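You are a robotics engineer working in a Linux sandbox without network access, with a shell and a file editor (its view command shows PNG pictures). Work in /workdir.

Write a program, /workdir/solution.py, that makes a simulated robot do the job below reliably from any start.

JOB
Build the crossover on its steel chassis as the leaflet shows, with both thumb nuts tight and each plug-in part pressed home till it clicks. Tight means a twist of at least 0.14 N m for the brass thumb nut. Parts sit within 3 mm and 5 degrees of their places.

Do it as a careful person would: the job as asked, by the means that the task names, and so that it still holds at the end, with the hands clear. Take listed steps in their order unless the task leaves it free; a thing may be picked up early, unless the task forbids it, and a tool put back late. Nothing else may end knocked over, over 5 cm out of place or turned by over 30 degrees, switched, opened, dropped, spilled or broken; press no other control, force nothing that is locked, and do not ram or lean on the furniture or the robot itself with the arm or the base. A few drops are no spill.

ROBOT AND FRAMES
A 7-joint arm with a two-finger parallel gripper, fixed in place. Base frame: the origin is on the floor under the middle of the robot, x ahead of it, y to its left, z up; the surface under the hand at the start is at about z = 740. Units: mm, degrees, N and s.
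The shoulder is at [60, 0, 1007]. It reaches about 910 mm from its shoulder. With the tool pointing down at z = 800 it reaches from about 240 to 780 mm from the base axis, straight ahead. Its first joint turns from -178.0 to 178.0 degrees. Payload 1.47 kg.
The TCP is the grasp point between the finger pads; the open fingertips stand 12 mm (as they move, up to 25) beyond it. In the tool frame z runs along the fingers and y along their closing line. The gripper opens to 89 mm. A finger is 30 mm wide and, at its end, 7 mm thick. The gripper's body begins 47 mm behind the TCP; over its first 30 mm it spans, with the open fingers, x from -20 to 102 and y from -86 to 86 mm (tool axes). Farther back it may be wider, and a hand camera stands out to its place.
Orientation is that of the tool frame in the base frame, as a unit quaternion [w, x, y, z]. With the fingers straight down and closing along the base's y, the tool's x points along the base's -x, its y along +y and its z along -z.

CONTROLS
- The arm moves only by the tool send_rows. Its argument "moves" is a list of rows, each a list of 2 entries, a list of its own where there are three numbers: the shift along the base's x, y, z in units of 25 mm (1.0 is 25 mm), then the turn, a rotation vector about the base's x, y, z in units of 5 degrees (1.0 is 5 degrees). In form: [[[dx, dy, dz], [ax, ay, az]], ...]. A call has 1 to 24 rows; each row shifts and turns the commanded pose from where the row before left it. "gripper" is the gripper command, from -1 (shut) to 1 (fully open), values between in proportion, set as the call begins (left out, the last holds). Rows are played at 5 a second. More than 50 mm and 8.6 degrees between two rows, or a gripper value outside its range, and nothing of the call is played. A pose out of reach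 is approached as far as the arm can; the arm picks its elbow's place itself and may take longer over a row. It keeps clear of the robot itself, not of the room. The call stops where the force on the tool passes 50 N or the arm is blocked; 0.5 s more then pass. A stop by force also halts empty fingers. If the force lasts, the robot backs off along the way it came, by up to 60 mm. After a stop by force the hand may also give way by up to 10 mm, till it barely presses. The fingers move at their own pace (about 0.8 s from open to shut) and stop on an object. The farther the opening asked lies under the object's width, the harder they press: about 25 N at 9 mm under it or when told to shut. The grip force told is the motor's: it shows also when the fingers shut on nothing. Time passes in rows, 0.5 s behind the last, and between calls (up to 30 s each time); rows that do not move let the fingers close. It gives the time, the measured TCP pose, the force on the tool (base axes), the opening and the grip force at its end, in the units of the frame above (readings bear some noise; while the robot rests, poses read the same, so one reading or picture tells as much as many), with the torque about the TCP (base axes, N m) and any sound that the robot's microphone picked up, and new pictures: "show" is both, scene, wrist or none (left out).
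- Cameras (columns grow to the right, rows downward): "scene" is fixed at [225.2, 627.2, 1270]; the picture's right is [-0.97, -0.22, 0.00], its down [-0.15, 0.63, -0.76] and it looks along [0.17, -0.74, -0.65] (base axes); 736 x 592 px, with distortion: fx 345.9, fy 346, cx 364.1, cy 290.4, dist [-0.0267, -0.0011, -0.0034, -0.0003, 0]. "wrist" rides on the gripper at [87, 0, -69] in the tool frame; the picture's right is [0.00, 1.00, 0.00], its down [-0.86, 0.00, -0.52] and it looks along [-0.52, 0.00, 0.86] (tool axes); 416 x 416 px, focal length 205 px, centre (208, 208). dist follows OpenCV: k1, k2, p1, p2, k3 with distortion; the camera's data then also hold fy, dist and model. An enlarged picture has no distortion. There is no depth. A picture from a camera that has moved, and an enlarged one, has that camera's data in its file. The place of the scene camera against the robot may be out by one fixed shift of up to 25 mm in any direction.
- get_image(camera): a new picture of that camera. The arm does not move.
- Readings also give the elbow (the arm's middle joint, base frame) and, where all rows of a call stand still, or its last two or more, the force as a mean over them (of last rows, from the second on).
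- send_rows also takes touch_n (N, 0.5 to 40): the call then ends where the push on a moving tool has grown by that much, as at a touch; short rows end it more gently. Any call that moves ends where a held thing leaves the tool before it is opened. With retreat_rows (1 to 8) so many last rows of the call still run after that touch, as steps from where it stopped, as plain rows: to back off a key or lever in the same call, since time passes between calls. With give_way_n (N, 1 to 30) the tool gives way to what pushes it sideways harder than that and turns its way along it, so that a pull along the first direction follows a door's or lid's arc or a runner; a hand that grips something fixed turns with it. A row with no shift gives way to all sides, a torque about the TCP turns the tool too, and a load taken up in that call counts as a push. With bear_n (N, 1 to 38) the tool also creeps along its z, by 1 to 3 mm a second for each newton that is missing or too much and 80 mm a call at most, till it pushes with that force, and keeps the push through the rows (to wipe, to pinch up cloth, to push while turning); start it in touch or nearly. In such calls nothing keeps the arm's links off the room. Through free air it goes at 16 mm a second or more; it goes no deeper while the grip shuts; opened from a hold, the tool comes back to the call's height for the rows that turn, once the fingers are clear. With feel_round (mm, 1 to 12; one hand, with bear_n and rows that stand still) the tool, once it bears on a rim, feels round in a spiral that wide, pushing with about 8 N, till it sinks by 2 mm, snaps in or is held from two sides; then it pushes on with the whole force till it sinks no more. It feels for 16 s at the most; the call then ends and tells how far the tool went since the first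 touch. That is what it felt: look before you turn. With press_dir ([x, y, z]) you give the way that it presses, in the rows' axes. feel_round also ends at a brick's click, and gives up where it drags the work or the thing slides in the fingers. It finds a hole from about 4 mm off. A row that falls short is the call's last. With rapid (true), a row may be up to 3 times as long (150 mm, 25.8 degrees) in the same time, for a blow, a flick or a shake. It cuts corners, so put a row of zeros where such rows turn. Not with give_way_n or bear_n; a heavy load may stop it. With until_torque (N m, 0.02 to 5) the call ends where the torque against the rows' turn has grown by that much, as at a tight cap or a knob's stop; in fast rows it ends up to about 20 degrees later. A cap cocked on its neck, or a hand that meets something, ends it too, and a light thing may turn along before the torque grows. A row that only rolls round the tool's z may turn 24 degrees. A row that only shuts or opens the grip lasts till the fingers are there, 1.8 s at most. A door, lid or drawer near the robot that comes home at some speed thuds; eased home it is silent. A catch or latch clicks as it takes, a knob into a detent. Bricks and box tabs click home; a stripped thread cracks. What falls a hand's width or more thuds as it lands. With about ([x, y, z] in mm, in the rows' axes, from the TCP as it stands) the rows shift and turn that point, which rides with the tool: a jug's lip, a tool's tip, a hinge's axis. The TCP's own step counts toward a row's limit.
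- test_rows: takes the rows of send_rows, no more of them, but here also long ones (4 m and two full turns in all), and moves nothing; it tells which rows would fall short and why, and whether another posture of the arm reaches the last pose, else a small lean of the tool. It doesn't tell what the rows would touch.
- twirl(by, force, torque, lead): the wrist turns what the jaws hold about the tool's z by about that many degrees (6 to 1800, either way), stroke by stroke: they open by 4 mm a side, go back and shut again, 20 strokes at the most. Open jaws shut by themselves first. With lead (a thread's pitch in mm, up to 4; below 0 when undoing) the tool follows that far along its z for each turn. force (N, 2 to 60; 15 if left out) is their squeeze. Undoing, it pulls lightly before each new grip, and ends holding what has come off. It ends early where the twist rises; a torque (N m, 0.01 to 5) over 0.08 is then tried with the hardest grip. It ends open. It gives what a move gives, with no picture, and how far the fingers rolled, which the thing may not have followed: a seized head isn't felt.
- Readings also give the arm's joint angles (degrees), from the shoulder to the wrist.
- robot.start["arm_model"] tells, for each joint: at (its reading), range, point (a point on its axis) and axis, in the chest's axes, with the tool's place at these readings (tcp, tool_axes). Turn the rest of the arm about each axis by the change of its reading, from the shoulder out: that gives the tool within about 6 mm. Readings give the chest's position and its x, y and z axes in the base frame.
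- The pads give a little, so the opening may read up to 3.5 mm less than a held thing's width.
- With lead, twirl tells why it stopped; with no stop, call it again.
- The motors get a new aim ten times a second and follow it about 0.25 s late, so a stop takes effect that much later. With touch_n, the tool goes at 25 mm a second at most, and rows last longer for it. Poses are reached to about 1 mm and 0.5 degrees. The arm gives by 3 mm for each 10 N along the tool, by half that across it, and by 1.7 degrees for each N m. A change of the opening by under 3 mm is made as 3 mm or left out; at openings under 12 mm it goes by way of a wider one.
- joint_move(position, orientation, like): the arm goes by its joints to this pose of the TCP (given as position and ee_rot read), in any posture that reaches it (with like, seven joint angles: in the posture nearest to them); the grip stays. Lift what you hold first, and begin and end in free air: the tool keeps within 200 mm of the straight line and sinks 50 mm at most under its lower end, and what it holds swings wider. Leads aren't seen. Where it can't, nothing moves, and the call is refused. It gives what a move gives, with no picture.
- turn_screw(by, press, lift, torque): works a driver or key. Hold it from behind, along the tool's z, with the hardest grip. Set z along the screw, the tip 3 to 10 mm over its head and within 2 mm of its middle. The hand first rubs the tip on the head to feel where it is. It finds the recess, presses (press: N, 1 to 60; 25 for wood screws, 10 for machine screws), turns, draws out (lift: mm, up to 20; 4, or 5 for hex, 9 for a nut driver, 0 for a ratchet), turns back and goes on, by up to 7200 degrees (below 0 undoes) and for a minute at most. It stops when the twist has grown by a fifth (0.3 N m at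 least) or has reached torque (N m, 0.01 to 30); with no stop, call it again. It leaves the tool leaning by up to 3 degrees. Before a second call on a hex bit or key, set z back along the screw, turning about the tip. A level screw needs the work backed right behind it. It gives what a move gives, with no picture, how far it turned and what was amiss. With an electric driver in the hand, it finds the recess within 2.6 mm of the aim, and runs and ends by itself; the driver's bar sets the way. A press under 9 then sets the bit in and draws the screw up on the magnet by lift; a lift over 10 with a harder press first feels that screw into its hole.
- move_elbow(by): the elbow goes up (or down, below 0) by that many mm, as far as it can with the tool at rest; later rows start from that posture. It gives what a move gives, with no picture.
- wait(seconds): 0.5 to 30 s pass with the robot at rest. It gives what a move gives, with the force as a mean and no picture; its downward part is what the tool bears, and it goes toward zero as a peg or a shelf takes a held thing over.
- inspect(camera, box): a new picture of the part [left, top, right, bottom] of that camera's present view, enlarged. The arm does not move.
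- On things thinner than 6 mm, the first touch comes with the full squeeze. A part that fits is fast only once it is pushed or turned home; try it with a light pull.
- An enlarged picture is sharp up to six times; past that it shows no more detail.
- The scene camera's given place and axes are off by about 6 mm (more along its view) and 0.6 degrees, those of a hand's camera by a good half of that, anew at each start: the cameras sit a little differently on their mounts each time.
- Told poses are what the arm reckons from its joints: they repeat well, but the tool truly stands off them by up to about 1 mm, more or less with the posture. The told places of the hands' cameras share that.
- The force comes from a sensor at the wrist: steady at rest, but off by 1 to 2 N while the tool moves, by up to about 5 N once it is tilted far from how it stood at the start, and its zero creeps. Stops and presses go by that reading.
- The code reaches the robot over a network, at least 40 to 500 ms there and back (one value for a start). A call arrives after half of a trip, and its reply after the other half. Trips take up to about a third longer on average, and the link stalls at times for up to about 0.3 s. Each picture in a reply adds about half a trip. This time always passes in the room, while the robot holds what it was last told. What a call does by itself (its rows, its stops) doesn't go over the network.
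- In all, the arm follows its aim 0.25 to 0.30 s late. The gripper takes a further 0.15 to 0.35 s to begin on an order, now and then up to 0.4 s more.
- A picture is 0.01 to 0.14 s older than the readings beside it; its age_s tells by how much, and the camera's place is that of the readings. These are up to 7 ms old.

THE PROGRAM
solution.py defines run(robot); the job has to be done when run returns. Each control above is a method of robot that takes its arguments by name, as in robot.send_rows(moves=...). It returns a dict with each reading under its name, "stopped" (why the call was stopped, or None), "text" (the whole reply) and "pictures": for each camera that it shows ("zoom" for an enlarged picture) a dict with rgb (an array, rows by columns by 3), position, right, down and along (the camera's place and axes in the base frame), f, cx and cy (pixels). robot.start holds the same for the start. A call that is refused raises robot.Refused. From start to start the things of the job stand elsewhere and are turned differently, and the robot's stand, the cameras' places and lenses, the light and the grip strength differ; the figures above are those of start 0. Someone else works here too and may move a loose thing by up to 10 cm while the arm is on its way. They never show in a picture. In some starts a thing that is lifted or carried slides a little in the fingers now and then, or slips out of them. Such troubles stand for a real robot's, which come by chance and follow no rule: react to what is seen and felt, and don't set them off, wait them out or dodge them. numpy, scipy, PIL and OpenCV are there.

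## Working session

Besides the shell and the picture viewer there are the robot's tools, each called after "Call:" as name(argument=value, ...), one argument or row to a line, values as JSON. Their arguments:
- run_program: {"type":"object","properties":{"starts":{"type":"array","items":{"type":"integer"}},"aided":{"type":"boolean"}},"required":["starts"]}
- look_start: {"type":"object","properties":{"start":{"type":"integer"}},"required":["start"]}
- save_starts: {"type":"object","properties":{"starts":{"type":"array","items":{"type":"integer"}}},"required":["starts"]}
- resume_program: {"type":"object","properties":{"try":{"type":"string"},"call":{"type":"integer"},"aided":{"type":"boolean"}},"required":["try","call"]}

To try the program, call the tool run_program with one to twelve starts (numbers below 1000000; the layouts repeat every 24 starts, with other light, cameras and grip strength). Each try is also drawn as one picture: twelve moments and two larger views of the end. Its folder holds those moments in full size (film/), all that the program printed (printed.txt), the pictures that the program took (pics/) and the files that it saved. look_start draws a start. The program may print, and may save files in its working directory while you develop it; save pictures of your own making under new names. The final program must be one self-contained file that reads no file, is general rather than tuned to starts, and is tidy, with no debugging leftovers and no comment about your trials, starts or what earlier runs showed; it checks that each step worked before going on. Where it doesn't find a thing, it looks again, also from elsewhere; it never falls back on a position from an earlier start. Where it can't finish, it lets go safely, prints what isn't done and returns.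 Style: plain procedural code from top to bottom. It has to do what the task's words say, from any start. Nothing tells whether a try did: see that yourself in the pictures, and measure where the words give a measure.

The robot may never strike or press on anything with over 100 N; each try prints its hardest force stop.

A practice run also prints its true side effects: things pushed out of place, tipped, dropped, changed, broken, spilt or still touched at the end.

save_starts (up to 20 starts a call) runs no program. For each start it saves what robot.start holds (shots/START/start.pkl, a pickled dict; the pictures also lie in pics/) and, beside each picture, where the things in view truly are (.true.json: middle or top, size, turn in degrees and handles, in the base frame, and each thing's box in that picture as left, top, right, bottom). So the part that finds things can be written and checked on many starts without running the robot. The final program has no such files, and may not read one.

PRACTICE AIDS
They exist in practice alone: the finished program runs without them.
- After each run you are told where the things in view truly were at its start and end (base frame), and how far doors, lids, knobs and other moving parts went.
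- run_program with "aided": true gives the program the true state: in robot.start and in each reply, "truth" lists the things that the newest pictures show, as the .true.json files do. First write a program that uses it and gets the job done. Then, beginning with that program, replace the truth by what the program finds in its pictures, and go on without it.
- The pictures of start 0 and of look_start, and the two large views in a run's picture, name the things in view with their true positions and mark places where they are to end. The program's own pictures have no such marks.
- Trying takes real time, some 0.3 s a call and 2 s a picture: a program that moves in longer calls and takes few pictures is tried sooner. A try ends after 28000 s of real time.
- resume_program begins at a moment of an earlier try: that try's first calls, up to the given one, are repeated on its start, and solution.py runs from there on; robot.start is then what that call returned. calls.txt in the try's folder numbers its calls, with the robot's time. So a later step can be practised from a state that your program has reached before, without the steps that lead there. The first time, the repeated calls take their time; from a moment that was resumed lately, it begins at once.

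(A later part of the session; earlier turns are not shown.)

```bash
cd /workdir && cat src/h_act.py && cat dev/inject2.py dev/log.py
```

```text
# ---------------------------------------------------------------- handling

WIDE = (48, 0, 368, 320)      # the part of the wrist camera's picture that shows the work round the fingers


def still(rows):
    return [[[0, 0, 0], [0, 0, 0]]] * rows


def settle(goal):
    """Goes to a nearby pose as exactly as the motors allow."""
    move(goal, goal, pace=4, touch_n=8)
    for _ in range(3):
        if np.linalg.norm((arm.T - goal)[:2, 3]) > 0.35:
            move(goal)


def squared(part, hold):
    """A part's pose in the hand once the pads have centred it and laid its sides against them."""
    S = part.shape.solids[part.shape.grip][0]
    middle = apply(hold, S[:3, 3]) * (1, 0, 1)
    return pose(middle, swing(hold[:3, :3] @ squarest(part.shape, hold[1, :3]), Y) @ hold[:3, :3]) @ inverse(S)


def grasp(part, plan):
    """Shuts the fingers on a part as planned, after a last look from just above it."""
    world.failed_poses.append(plan.T)
    travel(plan.T @ APPROACH, plan.opening)
    view = snap_at(part.T[:3, 3], 20 + 0.45 * part.shape.size.max())
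    T, support = fit(part.shape, part.T, [view], (3, 2, 1.5, 1, 0.7, 0.7), (3, 3, 0.05, 0.05, 0.05, 3), solids_but(part))
    note('hover', part.kind, support, (T - part.T)[:3, 3], shown=[(view, part.shape, T)])
    if support < 0.25:
        raise Setback(f'the {part.kind} is no longer there')
    goal, part.T = T @ inverse(part.T) @ plan.T, T
    stopped = follow([goal @ pose(-40 * Z), goal], pace=4, touch_n=4)
    if np.linalg.norm((arm.T - goal)[:3, 3]) > max(2.5, min(plan.bite - 4, 7)):
        move(arm.aim @ APPROACH, pace=12)
        raise Setback(f'the fingers met something at the {part.kind}: {stopped}')
    at = arm.T
    grip(0)
    note('grip', part.kind, arm.width - plan.width, (at - goal)[:3, 3])
    if not -4 < arm.width - plan.width < 2 + plan.play:
        grip(plan.opening)
        move(arm.aim @ APPROACH, pace=12)
        raise Setback(f'the fingers did not close on the {part.kind} as they should')
    arm.held, arm.hold, arm.gripped, arm.lean = part, squared(part, inverse(at) @ part.T), arm.width, plan.lean
    world.failed_poses.pop()


def pick(part, plan):
    grasp(part, plan)
    move(shifted(arm.aim, 15 * Z), pace=8)
    if arm.force[2] < -7:
        world.failed_poses.append(plan.T)
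        follow([shifted(arm.aim, -15 * Z)], pace=3, touch_n=25)
        let_go(plan.opening - arm.gripped)
        raise Setback(f'what was taken for the {part.kind} is too heavy')


def let_go(gap):
    arm.held.T, arm.held = arm.T @ arm.hold, None
    grip(min(arm.gripped + gap, OPEN))
    rise()


def put_down():
    """Sets the held part on the bare bench, where it settles on the face that is nearest to down.
    If that leaves it as it was, the pose counts as one that has failed."""
    part, was, goal = arm.held, arm.held.T, free_place(arm.lean)
    world.failed_poses.append(goal)
    travel(shifted(goal, 24 * Z))
    follow([shifted(goal, 0.3 * Z)], pace=2.5, touch_n=3)
    check_held()
    note('put', part.kind, (arm.T @ arm.hold)[:3, 3], height_over(goal))
    let_go(14)
    face = squarest(part.shape, part.T[2, :3])
    part.T = part.T @ pose(R=swing(face, part.T[2, :3]))
    part.T = shifted(part.T, Z * (world.table - underside(placed(part.T, part.shape.solids))))
    part.sure = face[2] > 0.9 and part.kind in SOCKETS
    if np.linalg.norm((part.T - was)[:2, 3]) > 30 or angle(part.T[:3, 2], was[:3, 2]) > 20:
        world.failed_poses.pop()


def push_free(part):
    """Pushes a part that is hemmed in towards open space."""
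    at, width, shift = plan_push(part)
    travel(at, width)
    follow([shifted(at, shift)], pace=3, touch_n=6)
    part.T = shifted(part.T, (arm.T - at)[:3, 3] * 0.8)
    move(shifted(arm.aim, -2 * unit(shift)))


def slipped():
    return arm.width < arm.gripped - 4


def check_held():
    if slipped():
        raise Setback(f'the {arm.held.kind} has slipped out')


def snap_held():
    return snap(WIDE) if arm.held is world.board else snap_at((arm.T @ arm.hold)[:3, 3] - 12 * Z, 42)


def measure_hold(views):
    """Finds how the held part sits between the pads now; it may have slid or swung, but that needs clear signs."""
    part, own, fits = arm.held, [SimpleNamespace(**{**vars(view), 'T': CAMERA @ arm.mount}) for view in views], []
    for x, z, by in itertools.product((0, 3, -3), (0, 3, 6, -3), (0, 7, -7)):
        guess = nudged(arm.hold, np.array([x, 0, z, 0, np.radians(by), 0]))
        T, support = fit(part.shape, guess, own, (2, 1.5, 1, 0.7, 0.5, 0.5), (1, 0.2, 1, 0.1, 2, 0.1), finger_solids(arm.width))
        step = difference(arm.hold, T)
        slide = np.linalg.norm(step[:3]) + 25 * np.linalg.norm(step[3:])
        fits.append((support - min(0.04 * slide, 0.08 + 0.01 * slide), support, T))
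    _, support, hold = max(fits, key=lambda f: f[0])
    note('hold', part.kind, support, (hold - arm.hold)[:3, 3], np.degrees(rotvec(hold[:3, :3] @ arm.hold[:3, :3].T)), shown=[(own[-1], part.shape, hold)])
    if support < 0.3 or angle(hold[:3, 2], arm.hold[:3, 2]) > 4:
        raise Setback(f'the {part.kind} sits askew in the fingers')
    arm.hold = hold


def line_up(seat):
    """Brings the held part just over its seat by what the camera shows of both. Gives the hand's pose when it is home."""
    part, plate, seat.approached = arm.held, base(), True
    spin = at_seat(part, arm.hold, arm.width, seat)
    if spin is None:
        raise Setback(f'there is no room at the seat of the {part.kind}')
    home = pose(seat.place, turn(Z, spin))
    travel(shifted(seat.plate.T @ home @ inverse(arm.hold), Z * (seat.entry + 26)))
    views = [snap_held()]
    move(shifted(arm.aim, -12 * Z), pace=5, touch_n=8)
    check_held()
    views.append(snap_held())
    measure_hold(views)
    part.T = arm.T @ arm.hold
    if part is not world.board:
        views[0] = snap(WIDE)
        T, support = polish(plate.shape, plate.T, views, (4, 4, 0.3, 0.05, 0.05, 2), solids_but(plate))
        note('plate', plate.kind, support, (T @ inverse(plate.T) @ seat.plate.T @ home - seat.plate.T @ home)[:3, 3], shown=[(v, plate.shape, T) for v in views])
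        if support < 0.3:
            raise Setback(f'the {plate.kind} is not where it was')
        place_plate(plate, T)
    goal = seat.plate.T @ home @ inverse(arm.hold)
    settle(shifted(goal, Z * (seat.entry + 3)))
    return goal


def height_over(goal):
    return (arm.T - goal)[2, 3]


def lower(goal, beyond=0.0):
    """Goes straight down until the held part touches, or a little beyond its home."""
    follow([shifted(arm.aim, -Z * (height_over(goal) + beyond))], pace=2, touch_n=3)
    note('down', height_over(goal), (arm.T - goal)[:2, 3], arm.force)


def feel_in(force):
    """Presses down, feeling round for the way in. Tells whether something snapped."""
    control('send_rows', moves=still(6), bear_n=force, feel_round=3, press_dir=[0, 0, -1])
    snapped = 'snap' in arm.text.partition('heard')[2].split('\n')[0] or 'click' in arm.text
    if arm.force[2] > 4:
        move(shifted(arm.aim, Z * 0.3 * (arm.force[2] - 2)))
    return snapped


def sits_home(part, higher=0):
    """Whether the pictures show a part where it has been put, or straight over that and no higher than given."""
    point, size = part.T[:3, 3], part.shape.size.max()
    for afresh in (False, True):
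        views = look_twice(point, compass(60), 20 + size / 2, 110 + size / 2) if afresh else [snap_at(point, 20 + size / 2)]
        slack = (1, 1, 2, 2, 2, 2) if afresh else (0.3, 0.3, 2, 0.5, 0.5, 1)
        fits = [fit(part.shape, shifted(part.T, Z * up), views, (3, 2, 1.5, 1, 0.7, 0.7), slack, solids_but(part)) for up in (0, 4, 8)]
        T, support = max(fits, key=lambda f: f[1])
        note('home', part.kind, support, (T - part.T)[:3, 3], angle(T[:3, 2], Z), shown=[(v, part.shape, T) for v in views])
        off = (T - part.T)[:3, 3] - Z * np.clip((T - part.T)[2, 3], 0, higher)
        if support > 0.3 and np.linalg.norm(off) < 2.5 and angle(T[:3, 2], Z) < 4:
            return True
    return False


def lies_flat(board):
    """Whether the board lies level on its spacers; if so, it tells from now on where the chassis is."""
    home = board.T
    sight(board)
    seen = board.T
    if abs((seen - home)[2, 3]) < 2.5 and np.linalg.norm((seen - home)[:2, 3]) < 9 and angle(seen[:3, 2], Z) < 1.2:
        board.T, board.fitted = home, True
        place_plate(board, seen)
    return board.fitted


def slip_on(seat):
    """Lowers a spacer, a coil or the board over its pin or studs; one that slips out on the way may drop home."""
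    part, goal = arm.held, line_up(seat)
    for _ in range(4):
        lower(goal, 1.5)
        if height_over(goal) < 3 or slipped():
            let_go(8)
            part.T = goal @ arm.hold
            rise(OPEN)
            if lies_flat(part) if part is world.board else sits_home(part):
                return
            raise Setback(f'the {part.kind} does not lie flat on its seat')
        feel_in(8)
        note('felt', height_over(goal), (arm.T - goal)[:2, 3], arm.force)
    raise Setback(f'the {part.kind} does not go on')


def plug_in(seat):
    """Presses a part into its socket until it clicks."""
    part = arm.held
    for force in (26, 30, 34):
        goal = line_up(seat)
        lower(goal)
        check_held()
        snapped = 'snap' in arm.text or feel_in(force)
        note('pressed', snapped, height_over(goal), (arm.T - goal)[:2, 3], arm.force)
        if snapped:
            let_go(8)
            part.T = goal @ arm.hold
            rise(OPEN)
            sits_home(part)
            return
    raise Setback(f'the {part.kind} does not click home')


def over_nut(nut, height):
    """The hand upright round a nut that stands height over its home, with the fingertips level with its head's lower edge."""
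    return pose(nut.T[:3, 3] + Z * (fingertip(nut.shape.size[0]) - 3.3 + height), swing(arm.T[:3, 2], -Z) @ arm.T[:3, :3])


def unscrew(nut):
    for _ in range(4):
        control('twirl', by=-1080, lead=-PITCH)
        if arm.width < arm.gripped + 3:
            arm.held, arm.hold = nut, inverse(over_nut(nut, 0)) @ nut.T
            return


def run_down(goal, height):
    """Turns the held nut, which stands height over its home, until the torque has twice in a row reached its mark.
    One that binds early is taken off again."""
    nut, arm.held, tight = arm.held, None, 0
    nut.T = goal @ arm.hold
    for by in [300] + [720] * 9:
        reply = control('twirl', by=by, lead=PITCH, torque=TIGHT)
        height = max(height - PITCH * reply['fingers rolled'] / 360, 0)
        tight = tight + 1 if 'torque asked' in (reply['stopped'] or '') else 0
        note('twirl', height, (arm.T - over_nut(nut, height))[:3, 3], arm.force, reply['fingers rolled'])
        if slipped():
            rise(OPEN)
            if not sits_home(nut, THREAD + 1):
                break
            travel(pose(over_nut(nut, height)[:3, 3], goal[:3, :3]), arm.gripped + 10)
        elif tight < 2:
            move(over_nut(nut, height), pace=8)
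        else:
            rise(OPEN)
            if sits_home(nut) or height < 1:
                return
            travel(pose(over_nut(nut, height)[:3, 3], goal[:3, :3]), arm.gripped + 10)
            unscrew(nut)
            raise Setback('the nut binds on its stud')
    lose(nut)
    raise Setback('the nut does not run down its stud')


def screw_on(seat):
    """Stands a nut on the start of its stud's thread and runs it down."""
    goal = line_up(seat)
    lower(goal)
    check_held()
    if height_over(goal) > THREAD + 0.6:
        feel_in(4)
        note('felt', height_over(goal), (arm.T - goal)[:2, 3], arm.force)
    run_down(goal, THREAD)


def shortfall(T):
    """How far the chassis at T stands too far off for the hand to work on it from straight above."""
    return max(radius(apply(T, [(x, y, 0) for x, y in PINS])).max() - 700, 0)


def pulls(T):
    """The ways to pull the chassis at T by a stud's collar, each with its outcome; the other stud follows a little."""
    studs = apply(T, [(x, y, 0) for x, y, _ in STUDS.values()])
    for (near, far), by, length in itertools.product((studs, studs[::-1]), range(-60, 61, 20), (14, 28, 42)):
        pull = turn(Z, bearing(T[:3, 3]) + by) @ -X * length
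        yield near, pull, pose(near + pull, swing(far - near, far - near - 0.8 * pull)) @ pose(-near) @ T


def in_the_way(T):
    """The loose parts that the chassis would touch at T."""
    parts = loose(*NEEDED)
    gaps = distance([(T, world.chassis.shape.size / 2 + 50 * Z, False)], np.array([t.T[:3, 3] for t in parts]).reshape(-1, 3))
    return [t for t, gap in zip(parts, gaps) if gap < 8 + t.shape.size.max() / 2]


def plan_drag():
    """The first of a row of pulls that brings the chassis near enough and keeps it clear of other things;
    also where the chassis will end. Loose parts count for less, as they can be set aside."""
    room = room_round((world.clutter > 0) | footprints([t for t in world.things if t.kind in (*MATS, 'board')], 0))
    rim = frame_edge(0, 0, 0, *world.chassis.shape.size[:2], gap=5)[:, 0]

    def effort(T):
        return 10 + 0.15 * max(14 - on_map(room, apply(T, rim)).min(), 0) ** 2 + 15 * len(in_the_way(T))

    routes = []
    for stud, pull, T in pulls(world.chassis.T):
        grips = (tool_pose(stud + Z * (fingertip(18) + 4), heading(-pull), tilt) for tilt in (0, 10, 20, 30))
        at = next((G for G in grips if reachable(G) and clearance(G, 34, solids_but(world.chassis)) > 1), None)
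        if at is not None:
            routes.append((effort(T), T, (at, pull, T)))
    if not routes:
        raise Setback('the chassis is out of reach')
    for depth in range(7):
        routes = sorted(routes, key=lambda route: route[0] + (1 + depth) * shortfall(route[1]) + 0.2 * radius(route[1][:3, 3]))[:12]
        if depth == 6 or not shortfall(routes[0][1]):
            return *routes[0][2], routes[0][1]
        routes = [(cost + effort(then), then, first) for cost, T, first in routes for _, _, then in pulls(T)]


def drag(at, pull, T):
    travel(at, 34)
    grip(0)
    follow([shifted(arm.aim, pull)], pace=5, touch_n=25)
    note('drag', pull, arm.width, arm.force, (arm.T - at)[:3, 3])
    grip(34)
    place_plate(world.chassis, T)
    sight(world.chassis)

import random
rnd=random.SystemRandom(); DONE={}; SEAT=[None]
_lu=line_up; _mh=measure_hold; _dcn=draw_chassis_near
def fake_slip(where):
    note('INJECT',where,arm.held.kind,(arm.T@arm.hold)[:3,3]); print('practice slip',where,arm.held.kind)
    follow([arm.aim],width=arm.gripped+6); follow([arm.aim],width=0)
def line_up(seat):
    key=(seat.kind,tuple(seat.place)); SEAT[0]=None
    if key not in DONE:
        DONE[key]=1; SEAT[0]=rnd.choice(['high','high','low',None,None,None])
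    goal=_lu(seat)
    if SEAT[0]=='low': fake_slip('low')
    return goal
def measure_hold(views):
    _mh(views)
    if SEAT[0]=='high':
        fake_slip('high'); check_held()
def draw_chassis_near():
    _dcn()
    if 'push' not in DONE:
        DONE['push']=1
        for part in [t for t in loose(*PRINTED) if radius(t.T[:3,3])<660][:2]:
            try:
                examine(part); was=part.T; at,w,s=plan_push(part); push_free(part); examine(part)
                print(part.kind,'asked',fmt(s),'went',fmt((part.T-was)[:3,3]))
            except Setback as e: print(part.kind,e); recover()

# ---- dev logging
import pickle, time, traceback
TRACE=open('trace.txt','w'); NOW=[0.0,0,0]; VIEWS=[]
def fmt(a):
    if isinstance(a,np.ndarray): return '['+' '.join(fmt(x) for x in a)+']'
    if isinstance(a,(float,np.floating)): return ('%.2f' if abs(a)<3 else '%.1f')%a
    if isinstance(a,(list,tuple)): return '('+' '.join(fmt(x) for x in a)+')'
    return str(a)
def note(*a,shown=()):
    if a[0]=="SETBACK": NOW[0]+=1
    names=[]
    for view,shape,T in shown:
        im=cv2.resize(np.uint8(view.rgb),None,fx=1.5,fy=1.5,interpolation=cv2.INTER_CUBIC)
        for p in outline(shape,T,view)[1]: cv2.circle(im,tuple(int(round(x)) for x in ((p+0.5)*1.5-0.5)*16),14,(255,0,255),-1,cv2.LINE_AA,4)
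        NOW[2]+=1; names.append(NOW[2]); cv2.imwrite(f'n{NOW[2]}.jpg',im[...,::-1],[1,80])
    TRACE.write(f'* {NOW[1]} '+' '.join(fmt(x) for x in a)+(f' pic{names}' if names else '')+'\n'); TRACE.flush()
STD=('time','position','ee_rot','contact_force','wrist_torque','grip_width','grasp_force','joint angles','elbow','chest','joints allow')
class Spy:
    def __init__(s,r): s.r=r; s.start=r.start; s.Refused=r.Refused; s.truth={}
    def __getattr__(s,name):
        def call(**k):
            r=getattr(s.r,name)(**k); NOW[1]+=1
            if name=='inspect':
                VIEWS.append(dict(n=NOW[1],pic={**r['pictures']['zoom'],'rgb':cv2.imencode('.jpg',r['pictures']['zoom']['rgb'],[1,95])[1]},T=arm.T,width=arm.width,held=arm.held and arm.held.kind,hold=arm.hold,truth=r.get('truth'),things=[(t.kind,t.T,t.fitted) for t in world.things]))
                return r
            extra=[l for l in r['text'].split('\n') if not l.startswith(STD)]
            o={a:(len(b) if a=='moves' else round(b,2) if isinstance(b,float) else b) for a,b in k.items() if a not in('position','orientation','like')}
            TRACE.write(f"{NOW[1]} {r['time']} {name} {o} p{r['position']} f{r['contact_force']} m{r['wrist_torque']} w{r['grip_width']} j{[round(j) for j in r['joint angles']]} {extra or ''}\n"); TRACE.flush()
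            return r
        return call
_run=run
def run(robot):
    try: _run(Spy(robot))
    except Exception: note('CRASH',traceback.format_exc()); print(traceback.format_exc()[-400:])
    note('cpu',time.process_time())
    pickle.dump(dict(views=VIEWS,mount=arm.mount,offset=arm.offset,wood=getattr(world,'wood',None),clutter=np.float16(world.clutter)),open('log.pkl','wb'))
```

```bash
cd /workdir && cat src/d_arm.py && grep -n "SETBACK\|INJECT" runs/021_start107/trace.txt | head -30
```

```text
# ---------------------------------------------------------------- the arm and the hand

class Setback(Exception):
    """Something did not go as planned; the step is tried again from a new look."""


arm = SimpleNamespace()       # the robot, its last readings, its commanded pose and what it holds
world = SimpleNamespace()     # what is known of the bench

CELL, CORNER = 2.0, np.array([180.0, -640.0])      # maps of the bench, x along their rows
CELLS = np.stack(np.meshgrid(np.arange(420), np.arange(740), indexing='ij'), -1) * CELL + CORNER
OPEN = 88.8
CAMERA = pose((86.7, 0, -69.5), turn(Z, 90) @ turn(X, -31.13))
DOWN = np.diag([1.0, -1.0, -1.0])     # fingers down, camera on the far side
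MARGINS = np.array([8, 8, 8, 8, 75, 8, 16])      # kept from the joints' limits


def fingertip(width):
    """How far the fingertips stand beyond the TCP; they swing on 55 mm links."""
    return float(np.sqrt(55 ** 2 - (width / 2 - 9) ** 2) - 30.1)


def finger_solids(width):
    tip, solids = fingertip(width), []
    for side in (-1, 1):
        for low, high, inner, outer, across in ((0, 19, 0, 7, 30), (19, 38, 0, 13, 31), (38, 70, 1, 33, 22)):
            middle = (0, side * (width + inner + outer) / 2, tip - (low + high) / 2)
            solids.append(block(middle, (across, outer - inner, high - low)))
    return solids


def body_solids(width):
    """The linkage, the housing, the wrist, the camera with its bracket, and the cable's plug."""
    return [block((0, 0, -70), (44, max(width + 84, 100), 46)), block((0, 0, -122), (72, 96, 90)), block((0, 0, -230), (90, 90, 126)),
            block((86, 0, -77), (36, 44, 40)), block((55, 0, -110), (50, 24, 44)), block((-45, 0, -114), (26, 30, 40))]


def skin(solids, gap):
    """Points all over the faces of some boxes."""
    points = []
    for S, half, _ in solids:
        grid = np.stack(np.meshgrid(*(np.linspace(-h, h, int(np.ceil(2 * h / gap)) + 1) for h in half)), -1).reshape(-1, 3)
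        points.append(apply(S, grid[np.isclose(np.abs(grid), half).any(1)]))
    return np.concatenate(points)


def forward(joints):
    """The tool's pose, and a point on each joint's axis with that axis."""
    turns = Rotation.from_rotvec(arm.axes * np.radians(joints - arm.rest)[:, None]).as_matrix()
    T, points, axes = np.eye(4), [], []
    for point, axis, R in zip(arm.points, arm.axes, turns):
        points.append(apply(T, point))
        axes.append(T[:3, :3] @ axis)
        T = T @ pose(point - R @ point, R)
    return T @ arm.rest_tool, np.array(points), np.array(axes)


def tool_pose(p, yaw, tilt=0.0):
    """Fingers down with the camera towards the heading yaw; a positive tilt raises the camera."""
    return pose(p, turn(Z, yaw) @ turn(Y, -tilt) @ DOWN)


def bearing(p):
    return heading(p - arm.points[0])


def radius(p):
    return np.linalg.norm((p - arm.points[0])[..., :2], axis=-1)


def roll_of(T):
    """How far the tool is rolled from the arm's own heading."""
    return wrap(heading(swing(T[:3, 2], -Z) @ T[:3, 0]) - bearing(T[:3, 3]))


def posture(T):
    """Joint angles that reach T with the elbow up and clear of all limits, or None."""
    roll = roll_of(T)
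    if abs(roll) > 160 or radius(T[:3, 3] - 247 * T[:3, 2]) > 720:
        return None
    joints, free = np.array([bearing(T[:3, 3]), 30, 0, 90, 0, 60, -roll]), [0, 1, 3, 4, 5, 6]
    for _ in range(30):
        at, points, axes = forward(joints)
        miss = np.r_[T[:3, 3] - at[:3, 3], 300 * rotvec(T[:3, :3] @ at[:3, :3].T)]
        if np.linalg.norm(miss) < 0.5:
            within = (joints > arm.limits[:, 0] + MARGINS) & (joints < arm.limits[:, 1] - MARGINS)
            wrist_free = np.linalg.norm(points[5] - points[1]) < 636 and points[5, 2] > world.table + 105
            return joints if within.all() and wrist_free else None
        J = np.c_[np.cross(axes, at[:3, 3] - points), 300 * axes].T[:, free]
        step = np.degrees(np.linalg.solve(J.T @ J + 100 * np.eye(6), J.T @ miss))
        joints[free] += step * min(1, 20 / np.abs(step).max())
    return None


def read(reply):
    w, x, y, z = reply['ee_rot']
    arm.T = pose(reply['position'], Rotation.from_quat([x, y, z, w]).as_matrix())
    arm.joints, arm.width, arm.squeeze = np.array(reply['joint angles']), reply['grip_width'], reply['grasp_force']
    arm.force, arm.text = np.array(reply['contact_force']), reply['text']
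    return reply


def control(name, **arguments):
    """A call that leaves the tool wherever it comes to rest."""
    try:
        reply = read(getattr(arm.robot, name)(**arguments))
    except arm.robot.Refused as refusal:
        raise Setback(f'{name} was refused: {refusal}')
    arm.aim = arm.T
    return reply


def difference(a, b):
    """The step that nudges the pose a to b."""
    return np.r_[b[:3, 3] - a[:3, 3], rotvec(b[:3, :3] @ a[:3, :3].T)]


def leg(a, b, pace):
    """The rows that lead from a to b."""
    shift, spin = np.split(difference(a, b), 2)
    count = max(1, int(np.ceil(np.linalg.norm(shift) / pace)), int(np.ceil(np.degrees(np.linalg.norm(spin)) / 8.4)))
    return [[(shift / count / 25).tolist(), (np.degrees(spin) / count / 5).tolist()]] * count


def follow(goals, pace=45.0, width=None, **options):
    """Moves through the goals in straight lines, by pace mm a row. Gives why it stopped early, or None."""
    rows = [row for a, b in zip([arm.aim, *goals], goals) for row in leg(a, b, pace)]
    if width is not None:
        options['gripper'] = float(np.clip(2 * width / OPEN - 1, -1, 1))
    for i in range(0, len(rows), 24):
        stopped = control('send_rows', moves=rows[i:i + 24], **options)['stopped']
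        if stopped or 'out of reach' in arm.text:
            return stopped or 'out of reach'
    miss = difference(goals[-1], arm.T)
    arm.aim = nudged(goals[-1], miss * (0.3 if np.linalg.norm(miss[:3]) < 1.5 else 1.0))
    return None


def move(*goals, **options):
    stopped = follow(goals, **options)
    if stopped:
        raise Setback(f'a move was cut short: {stopped}')


def grip(width):
    move(arm.aim, width=width)


@functools.lru_cache(maxsize=None)
def hand_skin(width):
    """Points all over the hand, and the room that each wants beyond what the fingertips need."""
    solids = finger_solids(width) + body_solids(width)
    gaps = [3.5, 5, 8] * 2 + [9] * (len(solids) - 6)
    points = [skin([solid], gap) for solid, gap in zip(solids, gaps)]
    return np.concatenate(points), np.concatenate([np.full(len(p), 0.7 * (gap - 3.5)) for p, gap in zip(points, gaps)])


def clearance(T, width, solids):
    """How near the hand comes to the bench and to some solids."""
    points, slack = hand_skin(round(width))
    points = apply(T, points)
    low = points[:, 2] < max(world.table + 75, points[:, 2].min() + 1)
    return (np.minimum(distance(solids, points[low]), points[low, 2] - world.table) - slack[low]).min()


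def on_map(image, points):
    return sample(image, ((points[..., :2] - CORNER) / CELL)[..., ::-1]).reshape(points.shape[:-1])


def clutter_depths(points):
    """How deep points lie in the clutter round the work, sideways and from above; it may rise steeply."""
    inside = on_map(world.clutter, points) + 4
    return inside, world.table + np.clip(52 + 1.5 * inside, 0, 195) - points[:, 2]


def intrusion(T, width):
    return max(0.0, np.minimum(*clutter_depths(apply(T, hand_skin(round(width))[0][::5]))).max())


def raised(T):
    """T, lifted until the hand, with what it holds, passes over all that stands on the bench."""
    points = hand_skin(40)[0][::5]
    if arm.held:
        points = np.r_[points, apply(arm.hold, arm.held.shape.edges[:, 0])]
    points = apply(T, points)
    inside, under = clutter_depths(points)
    return shifted(T, Z * max(0.0, world.table + 80 - points[:, 2].min(), (under * (inside > -20)).max()))


def path_to(joints):
    """The tool's poses while all joints turn evenly to these angles."""
    return [forward(between)[0] for between in np.linspace(arm.joints, joints, 11)]


def swing_to(goal, joints, halvings=2):
    """Goes by the joints, which leaves the elbow up; if that is refused, in halves, and at last by rows."""
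    x, y, z, w = Rotation.from_matrix(goal[:3, :3]).as_quat().tolist()
    try:
        stopped = control('joint_move', position=goal[:3, 3].tolist(), orientation=[w, x, y, z], like=joints.tolist())['stopped']
    except Setback as refusal:
        note('refused', halvings, arm.joints, joints, refusal)
        halfway = (arm.joints + joints) / 2
        if halvings:
            swing_to(forward(halfway)[0], halfway, halvings - 1)
            return swing_to(goal, joints, halvings - 1)
        stopped = follow([*path_to(joints)[1:-1], goal])
    if stopped:
        raise Setback(f'a swing was cut short: {stopped}')


def rise(width=None):
    """Lifts the hand clear of everything, and only then sets its opening. Fingers that have lost their part
    may have shut on a pin, so they slacken first."""
    if not arm.held and arm.squeeze > 5:
        grip(arm.width + 10)
    if (raised(arm.aim) - arm.aim)[2, 3] > 3:
        move(raised(arm.aim), pace=20)
    if width is not None and abs(width - arm.width) > 2:
        grip(width)


def cross(end):
    """Goes across to a raised pose, higher where the arm's own path would sag. Tells whether there was a way."""
    joints = posture(end)
    sags = np.array([(raised(T) - T)[2, 3] for T in path_to(joints)])
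    for first, last in sorted(itertools.product((0, 15, 35, 60, 100, 160), repeat=2), key=lambda lifts: lifts[0] * 1.1 + lifts[1]):
        above = shifted(end, Z * last)
        if (sags - np.linspace(first, last, len(sags))).max() < 7 and posture(above) is not None:
            if first:
                move(shifted(arm.aim, Z * first))
            if first or last or np.abs(joints - arm.joints).max() > 20 or follow([end]):
                swing_to(above, posture(above))
            if last:
                move(end)
            return True
    return False


def travel(goal, width=None):
    """Straight up, across and gently down to the goal; if need be, by way of a place high over the bench."""
    rise(width)
    end, yaw = raised(goal), bearing(arm.aim[:3, 3])
    if posture(end) is None:
        raise Setback('a place is out of reach')
    if not cross(end) and not (cross(tool_pose(turn(Z, yaw) @ (500, 0, world.table + 280), yaw)) and cross(end)):
        raise Setback('there is no clear way')
    if (end - goal)[2, 3] > 1:
        move(goal, pace=5, touch_n=8)


def wake(robot):
    described, chest = robot.start['arm_model'], np.array(robot.start['chest position'])
    arm.robot, arm.held, arm.hold, arm.mount = robot, None, None, np.eye(4)
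    arm.rest, arm.limits = np.array(described['at']), np.array(described['range'])
    arm.points, arm.axes = np.array(described['point']) + chest, unit(described['axis'])
    arm.rest_tool = pose(described['tcp'] + chest, Rotation.from_matrix(np.array(described['tool_axes']).T).as_matrix())
    read(robot.start)
    arm.aim = arm.T
    world.table, world.clutter = 740.0, np.full(CELLS.shape[:2], -999, np.float32)
    world.things, world.lost, world.failed_poses, world.kept_free = [], [], [], []
    world.uncovered, world.searches = False, 0
    told = as_view(robot.start['pictures']['wrist'], 0, arm.mount).told
    arm.offset = (told @ inverse(CAMERA) - arm.T)[:3, 3]


def snap(box):
    """An enlarged picture from the wrist camera, with the hand's own outline masked."""
    view = as_view(arm.robot.inspect(camera='wrist', box=[int(round(b)) for b in box])['pictures']['zoom'], arm.offset, arm.mount)
    view.tool, view.width = view.told @ inverse(CAMERA), arm.width
    mask_hand(view)
    return view


def mask_hand(view):
    for solid in finger_solids(view.width) + body_solids(view.width)[:1]:
        corners = project(view, apply(view.tool, skin([solid], 200)))
        cv2.fillConvexPoly(view.masked, cv2.convexHull(np.int32(np.clip(corners, -5000, 5000))), 1)
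    grow = 2 * int(view.f * 0.008) + 1
    view.masked = cv2.dilate(view.masked, np.ones((grow, grow), np.uint8))


def snap_at(point, half_size):
    """A picture of what lies within half_size mm of a point."""
    start = arm.robot.start['pictures']['wrist']
    side = start['rgb'].shape[0]
    seen = apply(inverse(arm.T @ CAMERA @ arm.mount), point)
    half = np.clip(half_size * start['f'] / seen[2], side / 12 + 1, side / 2)
    u, v = np.clip(seen[:2] / seen[2] * start['f'] + (start['cx'], start['cy']), half, side - half)
    return snap((u - half, v - half, u + half, v + half))
114:* 136 INJECT low spacer [576.6 248.1 781.7]
170:* 188 INJECT low spacer [628.6 44.0 782.0]
265:* 280 SETBACK a swing was cut short: the held thing left the tool; the commanded pose is now the measured one
367:* 382 SETBACK the large coil does not lie flat on its seat
411:* 421 SETBACK a swing was cut short: the held thing left the tool; the commanded pose is now the measured one
458:* 468 INJECT high small coil [658.0 82.8 812.4]
461:* 470 SETBACK the small coil has slipped out
563:* 569 INJECT high nut [664.8 234.5 819.0]
566:* 571 SETBACK the nut has slipped out
634:* 647 SETBACK no nut is to be seen
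650:* 675 SETBACK no nut is to be seen
666:* 703 SETBACK no nut is to be seen
683:* 732 SETBACK no nut is to be seen
699:* 760 SETBACK no nut is to be seen
718:* 792 SETBACK no nut is to be seen
737:* 824 SETBACK no nut is to be seen
753:* 852 SETBACK no nut is to be seen
769:* 880 SETBACK no nut is to be seen
789:* 913 SETBACK no nut is to be seen
```

```bash
cd /workdir && sed -n 262,412p runs/021_start107/trace.txt | grep '^\*' | cut -c1-200; sed -n 355,368p runs/021_start107/trace.txt | cut -c1-260
```

```text
* 280 SETBACK a swing was cut short: the held thing left the tool; the commanded pose is now the measured one
* 292 examine spacer 0.42 [655.8 320.8 746.5] [-0.01 0.00 1.00] 0.54 pic[63, 64]
* 296 examine spacer 0.49 [655.8 320.8 745.7] [-0.01 0.02 1.00] 0.64 pic[65, 66]
* 296 plan spacer [-0.00 0.00 1.00] 13.6 True 0 65.3 0.00
* 300 hover spacer 0.87 [0.28 -0.62 0.00] pic[67]
* 302 grip spacer -0.80 [-0.04 0.58 -0.19]
* 309 hold spacer 0.76 [0.41 0.02 0.15] [0.00 0.01 -0.00] pic[68]
* 310 plate chassis 0.58 [-0.82 0.85 0.04] pic[69, 70]
* 313 down 0.33 [-0.35 -0.03] [0.40 0.20 1.10]
* 317 home spacer 0.82 [-0.06 0.00 0.08] 0.03 pic[71]
* 321 sight chassis 0.57 0.57 0.27 [661.0 161.4 751.0] [0.32 -0.23 0.23] -75.8 [-0.00 0.00 1.00] pic[72, 73]
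* 325 sight board 0.69 0.69 0.25 [444.4 139.9 743.7] [0.38 0.37 -0.33] 105.2 [0.00 0.00 1.00] pic[74, 75]
* 325 plan board [0.00 0.00 1.00] 3.3 True 0 85.2 0.24
* 329 hover board 0.67 [0.67 -0.55 0.03] pic[76]
* 331 grip board 0.00 [-0.20 0.27 0.01]
* 337 hold board 0.73 [0.23 0.08 -0.31] [-0.03 0.04 0.02] pic[77]
* 342 down 0.59 [0.08 0.12] [0.10 0.10 -1.80]
* 349 sight board 0.72 0.72 0.20 [661.6 161.4 766.9] [0.60 0.03 0.04] -75.7 [0.00 0.00 1.00] pic[78, 79]
* 353 examine large coil 0.61 [740.2 -34.2 759.8] [-0.00 -0.01 1.00] 0.73 pic[80, 81]
* 353 plan large coil [-0.00 -0.00 1.00] 2.15 True 0 2.93 0.00
* 357 hover large coil 0.80 [0.01 -0.54 -0.01] pic[82]
* 359 grip large coil 0.00 [0.22 0.09 0.70]
* 365 hold large coil 0.81 [-0.27 0.03 -0.27] [0.00 -0.01 -0.00] pic[83]
* 366 plate board 0.70 [0.06 -0.01 0.10] pic[84, 85]
* 371 down 31.7 [-0.07 0.29] [0.50 0.50 -1.80]
* 372 felt -0.65 [-5.1 0.09] [6.1 0.60 1.80]
* 373 down -0.65 [-5.1 0.09] [6.1 0.50 1.90]
* 378 home large coil 0.16 [-0.15 0.06 -0.51] 0.02 pic[86]
* 382 home large coil 0.19 [-0.68 -0.05 3.7] 0.53 pic[87, 88]
* 382 SETBACK the large coil does not lie flat on its seat
* 386 examine large coil 0.62 [663.4 235.0 778.9] [0.01 -0.00 1.00] 0.71 pic[89, 90]
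* 386 plan large coil [0.00 -0.00 1.00] 2.15 True 0 -2.66 0.00
* 390 hover large coil 0.84 [-0.07 -0.03 -0.00] pic[91]
* 392 grip large coil -0.80 [0.35 -0.25 -0.01]
* 398 hold large coil 0.83 [-0.17 0.02 0.05] [-0.01 0.02 -0.00] pic[92]
* 399 plate board 0.73 [-3.4 -0.50 -0.01] pic[93, 94]
* 401 down 31.3 [0.36 -0.37] [0.50 0.30 -1.80]
* 402 felt -0.47 [-1.64 1.23] [0.90 -0.10 0.70]
* 403 down -0.47 [-1.64 1.23] [0.50 0.00 0.00]
* 407 home large coil 0.35 [-0.70 -0.06 0.83] 0.28 pic[95]
* 411 examine small coil 0.46 [789.9 -129.1 757.4] [0.39 -0.01 0.92] 0.58 pic[96, 97]
* 411 plan small coil [0.39 -0.01 0.92] 14.8 False 42.4 -3.8 20.8
* 415 hover small coil 0.89 [0.33 -0.17 -0.00] pic[98]
* 417 grip small coil -0.40 [-0.17 0.29 0.75]
* 421 SETBACK a swing was cut short: the held thing left the tool; the commanded pose is now the measured one
372 557.3 send_rows {'moves': 6, 'bear_n': 8, 'feel_round': 3, 'press_dir': [0, 0, -1]} p[663.6, 235.0, 796.8] f[6.1, 0.6, 1.8] m[-0.09, -0.02, 0.03] w52.0 j[22, 46, -2, 79, 2, 56, 111] ['mean force: [0.76, -0.35, 4.79]', 'the tool went since the first touch: 
* 372 felt -0.65 [-5.1 0.09] [6.1 0.60 1.80]
373 558.1 send_rows {'moves': 1, 'touch_n': 3} p[663.6, 235.0, 796.8] f[6.1, 0.5, 1.9] m[-0.08, 0.02, 0.02] w52.0 j[22, 46, -2, 79, 2, 56, 111] 
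* 373 down -0.65 [-5.1 0.09] [6.1 0.50 1.90]
374 559.8 send_rows {'moves': 1, 'gripper': 0.35} p[663.6, 235.0, 796.8] f[0.5, 0.2, 0.0] m[-0.03, 0.1, 0.0] w60.4 j[22, 46, -2, 79, 2, 56, 111] ['mean force: [0.8, 0.23, -0.33]']
375 561.0 send_rows {'moves': 3} p[659.1, 235.3, 839.8] f[0.5, 0.2, 0.1] m[-0.04, 0.09, 0.0] w60.4 j[23, 42, -2, 78, 2, 61, 111] 
376 561.9 send_rows {'moves': 1} p[659.4, 235.4, 844.4] f[0.8, 0.2, 0.2] m[-0.04, 0.13, 0.0] w60.4 j[23, 42, -2, 78, 2, 61, 111] 
377 563.3 send_rows {'moves': 1, 'gripper': 1.0} p[659.4, 235.3, 844.4] f[0.7, 0.1, 0.3] m[-0.03, 0.11, 0.0] w88.4 j[23, 42, -2, 78, 2, 61, 111] ['mean force: [0.74, 0.12, 0.28]']
* 378 home large coil 0.16 [-0.15 0.06 -0.51] 0.02 pic[86]
379 564.7 send_rows {'moves': 1} p[678.4, 262.0, 844.7] f[0.5, 0.2, 0.1] m[-0.03, 0.08, 0.0] w88.4 j[25, 48, -3, 67, 3, 65, 118] 
381 567.1 joint_move {} p[612.8, 307.3, 845.6] f[0.7, 0.1, 0.4] m[-0.02, 0.12, 0.0] w88.4 j[29, 38, 0, 83, 0, 59, 45] 
* 382 home large coil 0.19 [-0.68 -0.05 3.7] 0.53 pic[87, 88]
* 382 SETBACK the large coil does not lie flat on its seat
383 568.3 send_rows {'moves': 1} p[634.0, 312.8, 859.1] f[0.6, 0.5, 0.4] m[-0.07, 0.09, 0.0] w88.4 j[29, 42, -1, 74, 1, 64, 50] 
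```

```bash
cd /workdir && sed -n 346,356p runs/021_start107/trace.txt | cut -c1-620; echo; sed -n 383,392p runs/021_start107/trace.txt | cut -c1-620; cat runs/021_start107/printed.txt | tail -5; ls runs/021_start107 | grep -v '^n[0-9]' | head -20
```

```text
364 532.4 send_rows {'moves': 3, 'touch_n': 8} p[668.4, 234.9, 843.1] f[0.8, 0.3, -1.8] m[-0.05, 0.13, 0.0] w52.0 j[22, 43, -1, 76, 1, 62, 111] 
* 365 hold large coil 0.81 [-0.27 0.03 -0.27] [0.00 -0.01 -0.00] pic[83]
* 366 plate board 0.70 [0.06 -0.01 0.10] pic[84, 85]
367 533.9 send_rows {'moves': 2} p[669.0, 235.5, 833.4] f[0.6, 0.3, -1.8] m[-0.05, 0.11, 0.0] w52.0 j[22, 44, -1, 76, 1, 60, 112] 
368 534.7 send_rows {'moves': 1} p[668.9, 234.3, 832.6] f[0.6, 0.5, -1.9] m[-0.08, 0.09, 0.0] w52.0 j[22, 44, -1, 76, 1, 60, 112] 
369 535.5 send_rows {'moves': 1} p[668.7, 235.5, 832.7] f[0.5, 0.3, -1.9] m[-0.05, 0.08, 0.0] w52.0 j[22, 44, -1, 76, 1, 60, 112] 
370 536.4 send_rows {'moves': 1} p[668.7, 235.4, 832.7] f[0.4, 0.5, -1.8] m[-0.09, 0.07, 0.0] w52.0 j[22, 44, -1, 76, 1, 60, 112] 
371 537.9 send_rows {'moves': 19, 'touch_n': 3} p[668.6, 235.2, 829.2] f[0.5, 0.5, -1.8] m[-0.07, 0.09, 0.0] w52.0 j[22, 44, -1, 76, 1, 60, 112] ["stopped in row 5: the force on the tool changed by as much as was asked; the commanded pose now lies on the row's line, as far along as the tool got"]
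* 371 down 31.7 [-0.07 0.29] [0.50 0.50 -1.80]
372 557.3 send_rows {'moves': 6, 'bear_n': 8, 'feel_round': 3, 'press_dir': [0, 0, -1]} p[663.6, 235.0, 796.8] f[6.1, 0.6, 1.8] m[-0.09, -0.02, 0.03] w52.0 j[22, 46, -2, 79, 2, 56, 111] ['mean force: [0.76, -0.35, 4.79]', 'the tool went since the first touch: [-5.1, -0.4, -1.1]']
* 372 felt -0.65 [-5.1 0.09] [6.1 0.60 1.80]

* 398 hold large coil 0.83 [-0.17 0.02 0.05] [-0.01 0.02 -0.00] pic[92]
* 399 plate board 0.73 [-3.4 -0.50 -0.01] pic[93, 94]
400 591.9 send_rows {'moves': 2} p[665.4, 234.2, 831.6] f[0.4, 0.1, -1.9] m[-0.02, 0.07, 0.0] w51.2 j[22, 43, 0, 77, 0, 60, 108] 
401 593.4 send_rows {'moves': 19, 'touch_n': 3} p[665.7, 234.1, 828.4] f[0.5, 0.3, -1.8] m[-0.05, 0.08, 0.0] w51.2 j[22, 44, -1, 77, 0, 60, 108] ["stopped in row 4: the force on the tool changed by as much as was asked; the commanded pose now lies on the row's line, as far along as the tool got"]
* 401 down 31.3 [0.36 -0.37] [0.50 0.30 -1.80]
402 604.1 send_rows {'moves': 6, 'bear_n': 8, 'feel_round': 3, 'press_dir': [0, 0, -1]} p[663.7, 235.7, 796.6] f[0.9, -0.1, 0.7] m[-0.06, 0.05, 0.01] w50.8 j[23, 46, -2, 78, 1, 56, 109] ['mean force: [-0.09, -0.43, 4.4]', 'the tool went since the first touch: [-1.8, 1.0, -0.8]', 'stopped in row 6: it sank and bears again, or is held from two sides; the commanded pose is now the measured one']
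* 402 felt -0.47 [-1.64 1.23] [0.90 -0.10 0.70]
403 605.0 send_rows {'moves': 1, 'touch_n': 3} p[663.7, 235.7, 796.6] f[0.5, 0.0, 0.0] m[-0.04, 0.06, 0.01] w50.8 j[23, 46, -2, 78, 1, 56, 109] 
* 403 down -0.47 [-1.64 1.23] [0.50 0.00 0.00]
404 606.2 send_rows {'moves': 1, 'gripper': 0.33} p[663.7, 235.3, 795.7] f[0.8, 0.3, 0.4] m[-0.05, 0.11, 0.0] w59.6 j[23, 46, -2, 78, 1, 56, 109] ['mean force: [0.46, 0.07, 0.43]']
Setback: no nut is to be seen.
Setback: no nut is to be seen.
Setback: no nut is to be seen.
Setback: no nut is to be seen.
Not done: nut, blue can, black can, yellow capacitor, red capacitor, white resistor, grey resistor, terminal plug
calls.txt
film
film.png
log.pkl
pics
printed.txt
solution.py
trace.txt
```

```bash
cd /workdir && cat src/b_models.py | head -90; grep -h "^\* [0-9]* \(felt\)" runs/01[5-9]_*/trace.txt runs/02*/trace.txt | wc -l;  grep -H "^\* [0-9]* \(felt\)" runs/01[5-9]_*/trace.txt runs/02*/trace.txt | cut -c6-120 | head -60
```

```text
# ---------------------------------------------------------------- what the things look like
# An edge is a row of sample points: place, direction, and the normals of the two faces that meet.

def line_edge(a, b, face1, face2, gap):
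    a, b = np.array(a, float), np.array(b, float)
    n = max(2, int(np.linalg.norm(b - a) / gap))
    return np.array([[a + (b - a) * (i + 0.5) / n, unit(b - a), face1, face2] for i in range(n)])


def ring_edge(x, y, z, diameter, up=1, wall=1, gap=2.0):
    """A rim of a cylinder (wall=1), or of a hole or mark (wall=0), on a top (up=1) or bottom (-1)."""
    n = max(12, int(np.pi * diameter / gap))
    rows = []
    for a in np.arange(n) * 2 * np.pi / n:
        out = np.array([np.cos(a), np.sin(a), 0])
        rows.append([out * diameter / 2 + (x, y, z), np.cross(Z, out), up * Z, out if wall else up * Z])
    return np.array(rows)


def frame_edge(x, y, z, length, width, up=1, wall=1, gap=2.0, inset=0.5):
    """The same for the four sides of a rectangle, left out near its corners."""
    rows = []
    for out, along, reach, run in ((X, Y, length, width), (Y, X, width, length)):
        for side in (-1, 1):
            middle, arm = out * side * reach / 2 + (x, y, z), along * (run / 2 - inset)
            rows.append(line_edge(middle - arm, middle + arm, up * Z, out * side if wall else up * Z, gap))
    return np.concatenate(rows)


def box_edges(length, width, height, gap=2.0):
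    rows = [frame_edge(0, 0, up * height / 2, length, width, up, gap=gap, inset=1.5) for up in (-1, 1)]
    for sx, sy in itertools.product((-1, 1), repeat=2):
        corner = np.array([sx * length / 2, sy * width / 2, 0])
        rows.append(line_edge(corner - Z * (height / 2 - 1.5), corner + Z * (height / 2 - 1.5), sx * X, sy * Y, gap))
    return rows


def model(edges, solids, tubes=(), **more):
    """Tubes (x, y, lower z, upper z, diameter) are round walls, whose outline depends on the view.
    A thing that is picked up has a grip: the one of its solids that the fingers close on."""
    return SimpleNamespace(edges=np.concatenate(edges), solids=solids, tubes=tubes, **more)


def squarest(shape, way):
    """The normal of a thing's faces that is nearest to a direction in its own frame."""
    if shape.is_round and abs(way[2]) < 0.7:
        return unit(way * (1, 1, 0))
    return max(Z, -Z, *([] if shape.is_round else [X, -X, Y, -Y]), key=lambda normal: normal @ way)


PINS = [(-105, -60), (105, -60), (105, 60), (-105, 60)]
STUDS = {'large coil': (-70, 25, 48), 'small coil': (75, -22, 43)}     # place and height over the plate
SOCKETS = {'blue can': (30, 44), 'black can': (74, 40), 'yellow capacitor': (-16, 45), 'red capacitor': (24, -45),
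           'white resistor': (-72, -24), 'grey resistor': (-68, -55), 'terminal plug': (-20, -45)}
PRINTED = ('yellow capacitor', 'red capacitor', 'white resistor', 'grey resistor')
MAT, PLATE, PIN, SPACER, BOARD, SOCKET = 8, 11, 22, 12, 4, 5      # heights
HANDLE = (44, 16, 20)      # the block in the middle of the board
PITCH, THREAD, TIGHT = 1.0, 6.1, 0.2      # a nut's lead, how far it runs down, and its torque in N m


def round_part(diameter, height, bore=0.0, chamfer=0.0):
    edges = [ring_edge(0, 0, up * (height - chamfer) / 2, diameter - chamfer / 3, up) for up in (-1, 1)]
    if bore:
        edges += [ring_edge(0, 0, up * height / 2, bore, up, wall=0, gap=1.0) for up in (-1, 1)]
    size = np.array([diameter, diameter, height], float)
    return model(edges, [block((0, 0, 0), size, True)], [(0, 0, -height / 2, height / 2, diameter)],
                 size=size, is_round=True, grip=0)


def thumb_nut():
    """A knurled head on a short neck, which goes down."""
    edges = [ring_edge(0, 0, 6.5, 21.6), ring_edge(0, 0, -3.5, 21.6, -1), ring_edge(0, 0, -6.5, 14, -1)]
    edges += [ring_edge(0, 0, up * 6.5, 6.4, up, wall=0, gap=1.0) for up in (-1, 1)]
    solids = [block((0, 0, 1.5), (21.6, 21.6, 10), True), block((0, 0, -5), (14, 14, 3), True)]
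    return model(edges, solids, [(0, 0, -3.5, 6.5, 21.6), (0, 0, -7, -3.5, 14)],
                 size=np.array([21.6, 21.6, 13]), is_round=True, grip=0)


def box_part(length, width, height):
    """Its foot is chamfered, so that it looks a little lower than it is."""
    size = np.array([length, width, height], float)
    return model(box_edges(length, width, height - 0.9), [block((0, 0, 0), size)], size=size, is_round=False, grip=0)


def chassis_model():
    """Its origin is the middle of the plate's upper face."""
    edges = [frame_edge(0, 0, 0, 248, 158, gap=7, inset=3)]
    solids, tubes = [block((0, 0, -PLATE / 2), (250, 160, PLATE))], []
    for x, y, height in STUDS.values():
140
015_start0/trace.txt:* 187 felt -1.34 [-1.94 -1.20] [0.80 -0.30 0.90]
015_start0/trace.txt:* 217 felt -0.19 [-1.43 -0.05] [-0.20 -0.60 -1.40]
015_start0/trace.txt:* 311 felt -0.24 [-0.81 -0.18] [-0.40 -0.90 0.90]
015_start1/trace.txt:* 123 felt 0.15 [-1.48 -0.80] [-0.30 -0.30 0.60]
015_start1/trace.txt:* 290 felt -0.12 [-1.19 -0.18] [-0.40 0.20 -1.20]
015_start10/trace.txt:* 92 felt -0.54 [-1.39 -0.92] [-0.10 0.00 0.30]
015_start10/trace.txt:* 284 felt -0.28 [-2.60 1.41] [-2.20 -0.40 0.40]
015_start10/trace.txt:* 330 felt 5.8 [-2.34 -0.52] [-0.30 0.70 0.50]
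015_start11/trace.txt:* 477 felt 6.5 [0.05 -0.97] [0.00 5.3 2.60]
015_start18/trace.txt:* 134 felt -0.02 [-1.24 -0.32] [-0.10 -0.50 0.80]
015_start18/trace.txt:* 224 felt -0.06 [0.00 -1.17] [-0.40 -0.40 -0.20]
015_start18/trace.txt:* 358 felt 0.15 [0.51 -0.58] [-0.10 -0.80 -2.30]
015_start18/trace.txt:* 388 felt -0.23 [0.56 -0.14] [-0.40 -1.10 -0.10]
015_start18/trace.txt:* 512 felt 5.9 [-0.35 -0.81] [-0.60 0.40 -0.10]
015_start7/trace.txt:* 318 felt -0.09 [-2.23 -0.20] [0.40 -0.20 1.30]
015_start7/trace.txt:* 373 felt 0.05 [-0.77 -0.44] [0.40 -1.00 0.60]
016_start25/trace.txt:* 494 felt 6.4 [-1.91 -1.08] [-0.40 4.0 0.40]
016_start25/trace.txt:* 544 felt 6.8 [-0.31 -0.48] [-0.40 1.00 0.20]
016_start26/trace.txt:* 286 felt -1.11 [-1.98 -1.83] [0.70 -4.8 3.9]
016_start26/trace.txt:* 448 felt 6.3 [-0.80 -0.17] [-0.40 0.30 0.60]
016_start29/trace.txt:* 149 felt 0.29 [0.88 -0.49] [0.00 0.50 0.40]
016_start29/trace.txt:* 219 felt 0.95 [0.33 -0.53] [0.20 0.20 1.20]
016_start29/trace.txt:* 368 felt 0.44 [-1.06 -0.77] [0.70 0.10 -1.80]
016_start29/trace.txt:* 399 felt 0.38 [-0.41 -1.96] [2.20 0.50 -1.40]
016_start29/trace.txt:* 488 felt 6.4 [-0.53 -1.33] [1.20 0.60 1.10]
016_start32/trace.txt:* 303 felt -0.32 [-0.49 -0.17] [-5.3 -5.1 4.0]
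016_start32/trace.txt:* 336 felt 23.4 [3.5 -1.26] [2.40 1.20 -3.3]
016_start32/trace.txt:* 338 felt 10.4 [1.89 -2.66] [1.30 -1.10 -2.10]
016_start32/trace.txt:* 341 felt 9.7 [2.09 -3.1] [-0.10 -0.50 2.50]
016_start32/trace.txt:* 344 felt 8.9 [-1.11 -2.36] [3.2 1.20 2.30]
016_start33/trace.txt:* 366 felt 0.27 [-0.47 -0.01] [-0.70 -0.10 -2.80]
016_start36/trace.txt:* 178 felt -0.30 [-1.67 -0.41] [-1.40 -0.40 0.80]
016_start39/trace.txt:* 202 felt 0.05 [-0.77 -1.89] [0.10 -0.30 0.40]
016_start39/trace.txt:* 448 felt -0.01 [-0.04 0.46] [-0.10 0.10 0.30]
016_start40/trace.txt:* 116 felt -0.15 [-0.53 0.41] [0.10 0.40 0.60]
016_start41/trace.txt:* 252 felt -0.31 [-0.09 0.07] [-0.20 0.40 0.20]
016_start41/trace.txt:* 384 felt 7.3 [0.41 -0.77] [1.10 0.80 1.00]
016_start41/trace.txt:* 437 felt 6.7 [0.96 -0.13] [-0.10 0.70 0.20]
017_start27/trace.txt:* 253 felt -0.61 [1.76 -0.78] [-0.80 -0.30 4.0]
017_start27/trace.txt:* 384 felt 6.5 [-1.33 -1.57] [0.50 0.80 1.20]
017_start48/trace.txt:* 298 felt -0.08 [-0.13 0.61] [-0.30 0.00 0.20]
017_start52/trace.txt:* 109 felt 1.21 [0.33 2.01] [-0.70 -5.9 5.4]
017_start52/trace.txt:* 252 felt 1.12 [0.84 1.44] [0.10 0.90 1.00]
017_start52/trace.txt:* 280 felt 0.74 [0.66 2.76] [-0.20 0.00 -1.30]
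017_start56/trace.txt:* 402 felt -0.66 [-1.34 -0.08] [-0.30 -0.10 0.80]
017_start56/trace.txt:* 434 felt -0.64 [-2.66 1.51] [0.10 -0.70 0.70]
017_start57/trace.txt:* 359 felt 6.3 [-1.82 2.04] [0.60 0.00 1.10]
017_start57/trace.txt:* 412 felt 6.2 [0.69 0.99] [0.20 0.40 0.90]
017_start64/trace.txt:* 93 felt -0.11 [-1.13 -0.46] [0.20 0.30 0.30]
017_start64/trace.txt:* 273 felt 0.21 [-0.80 -0.22] [-3.6 -9.8 3.2]
017_start64/trace.txt:* 368 felt 5.9 [-0.25 -0.50] [-0.50 0.50 0.40]
017_start64/trace.txt:* 425 felt 6.2 [-1.18 -0.56] [0.10 0.10 1.00]
017_start65/trace.txt:* 243 felt -0.58 [-0.99 -0.55] [-0.10 -0.50 0.50]
017_start67/trace.txt:* 452 felt 7.1 [0.11 0.32] [1.50 -0.30 0.20]
018_start65/trace.txt:* 194 felt 0.32 [-0.91 -0.58] [-0.40 -0.40 1.00]
018_start65/trace.txt:* 338 felt -0.56 [1.44 -1.16] [1.40 0.40 4.1]
018_start65/trace.txt:* 561 felt -0.03 [1.60 0.80] [-0.70 -0.90 1.90]
018_start73/trace.txt:* 154 felt 0.01 [-0.92 -0.60] [0.40 0.20 0.80]
018_start77/trace.txt:* 188 felt -0.32 [-0.94 -0.35] [0.50 -0.50 0.70]
018_start77/trace.txt:* 240 felt -0.95 [-2.39 -1.49] [5.9 -7.7 1.40]
```

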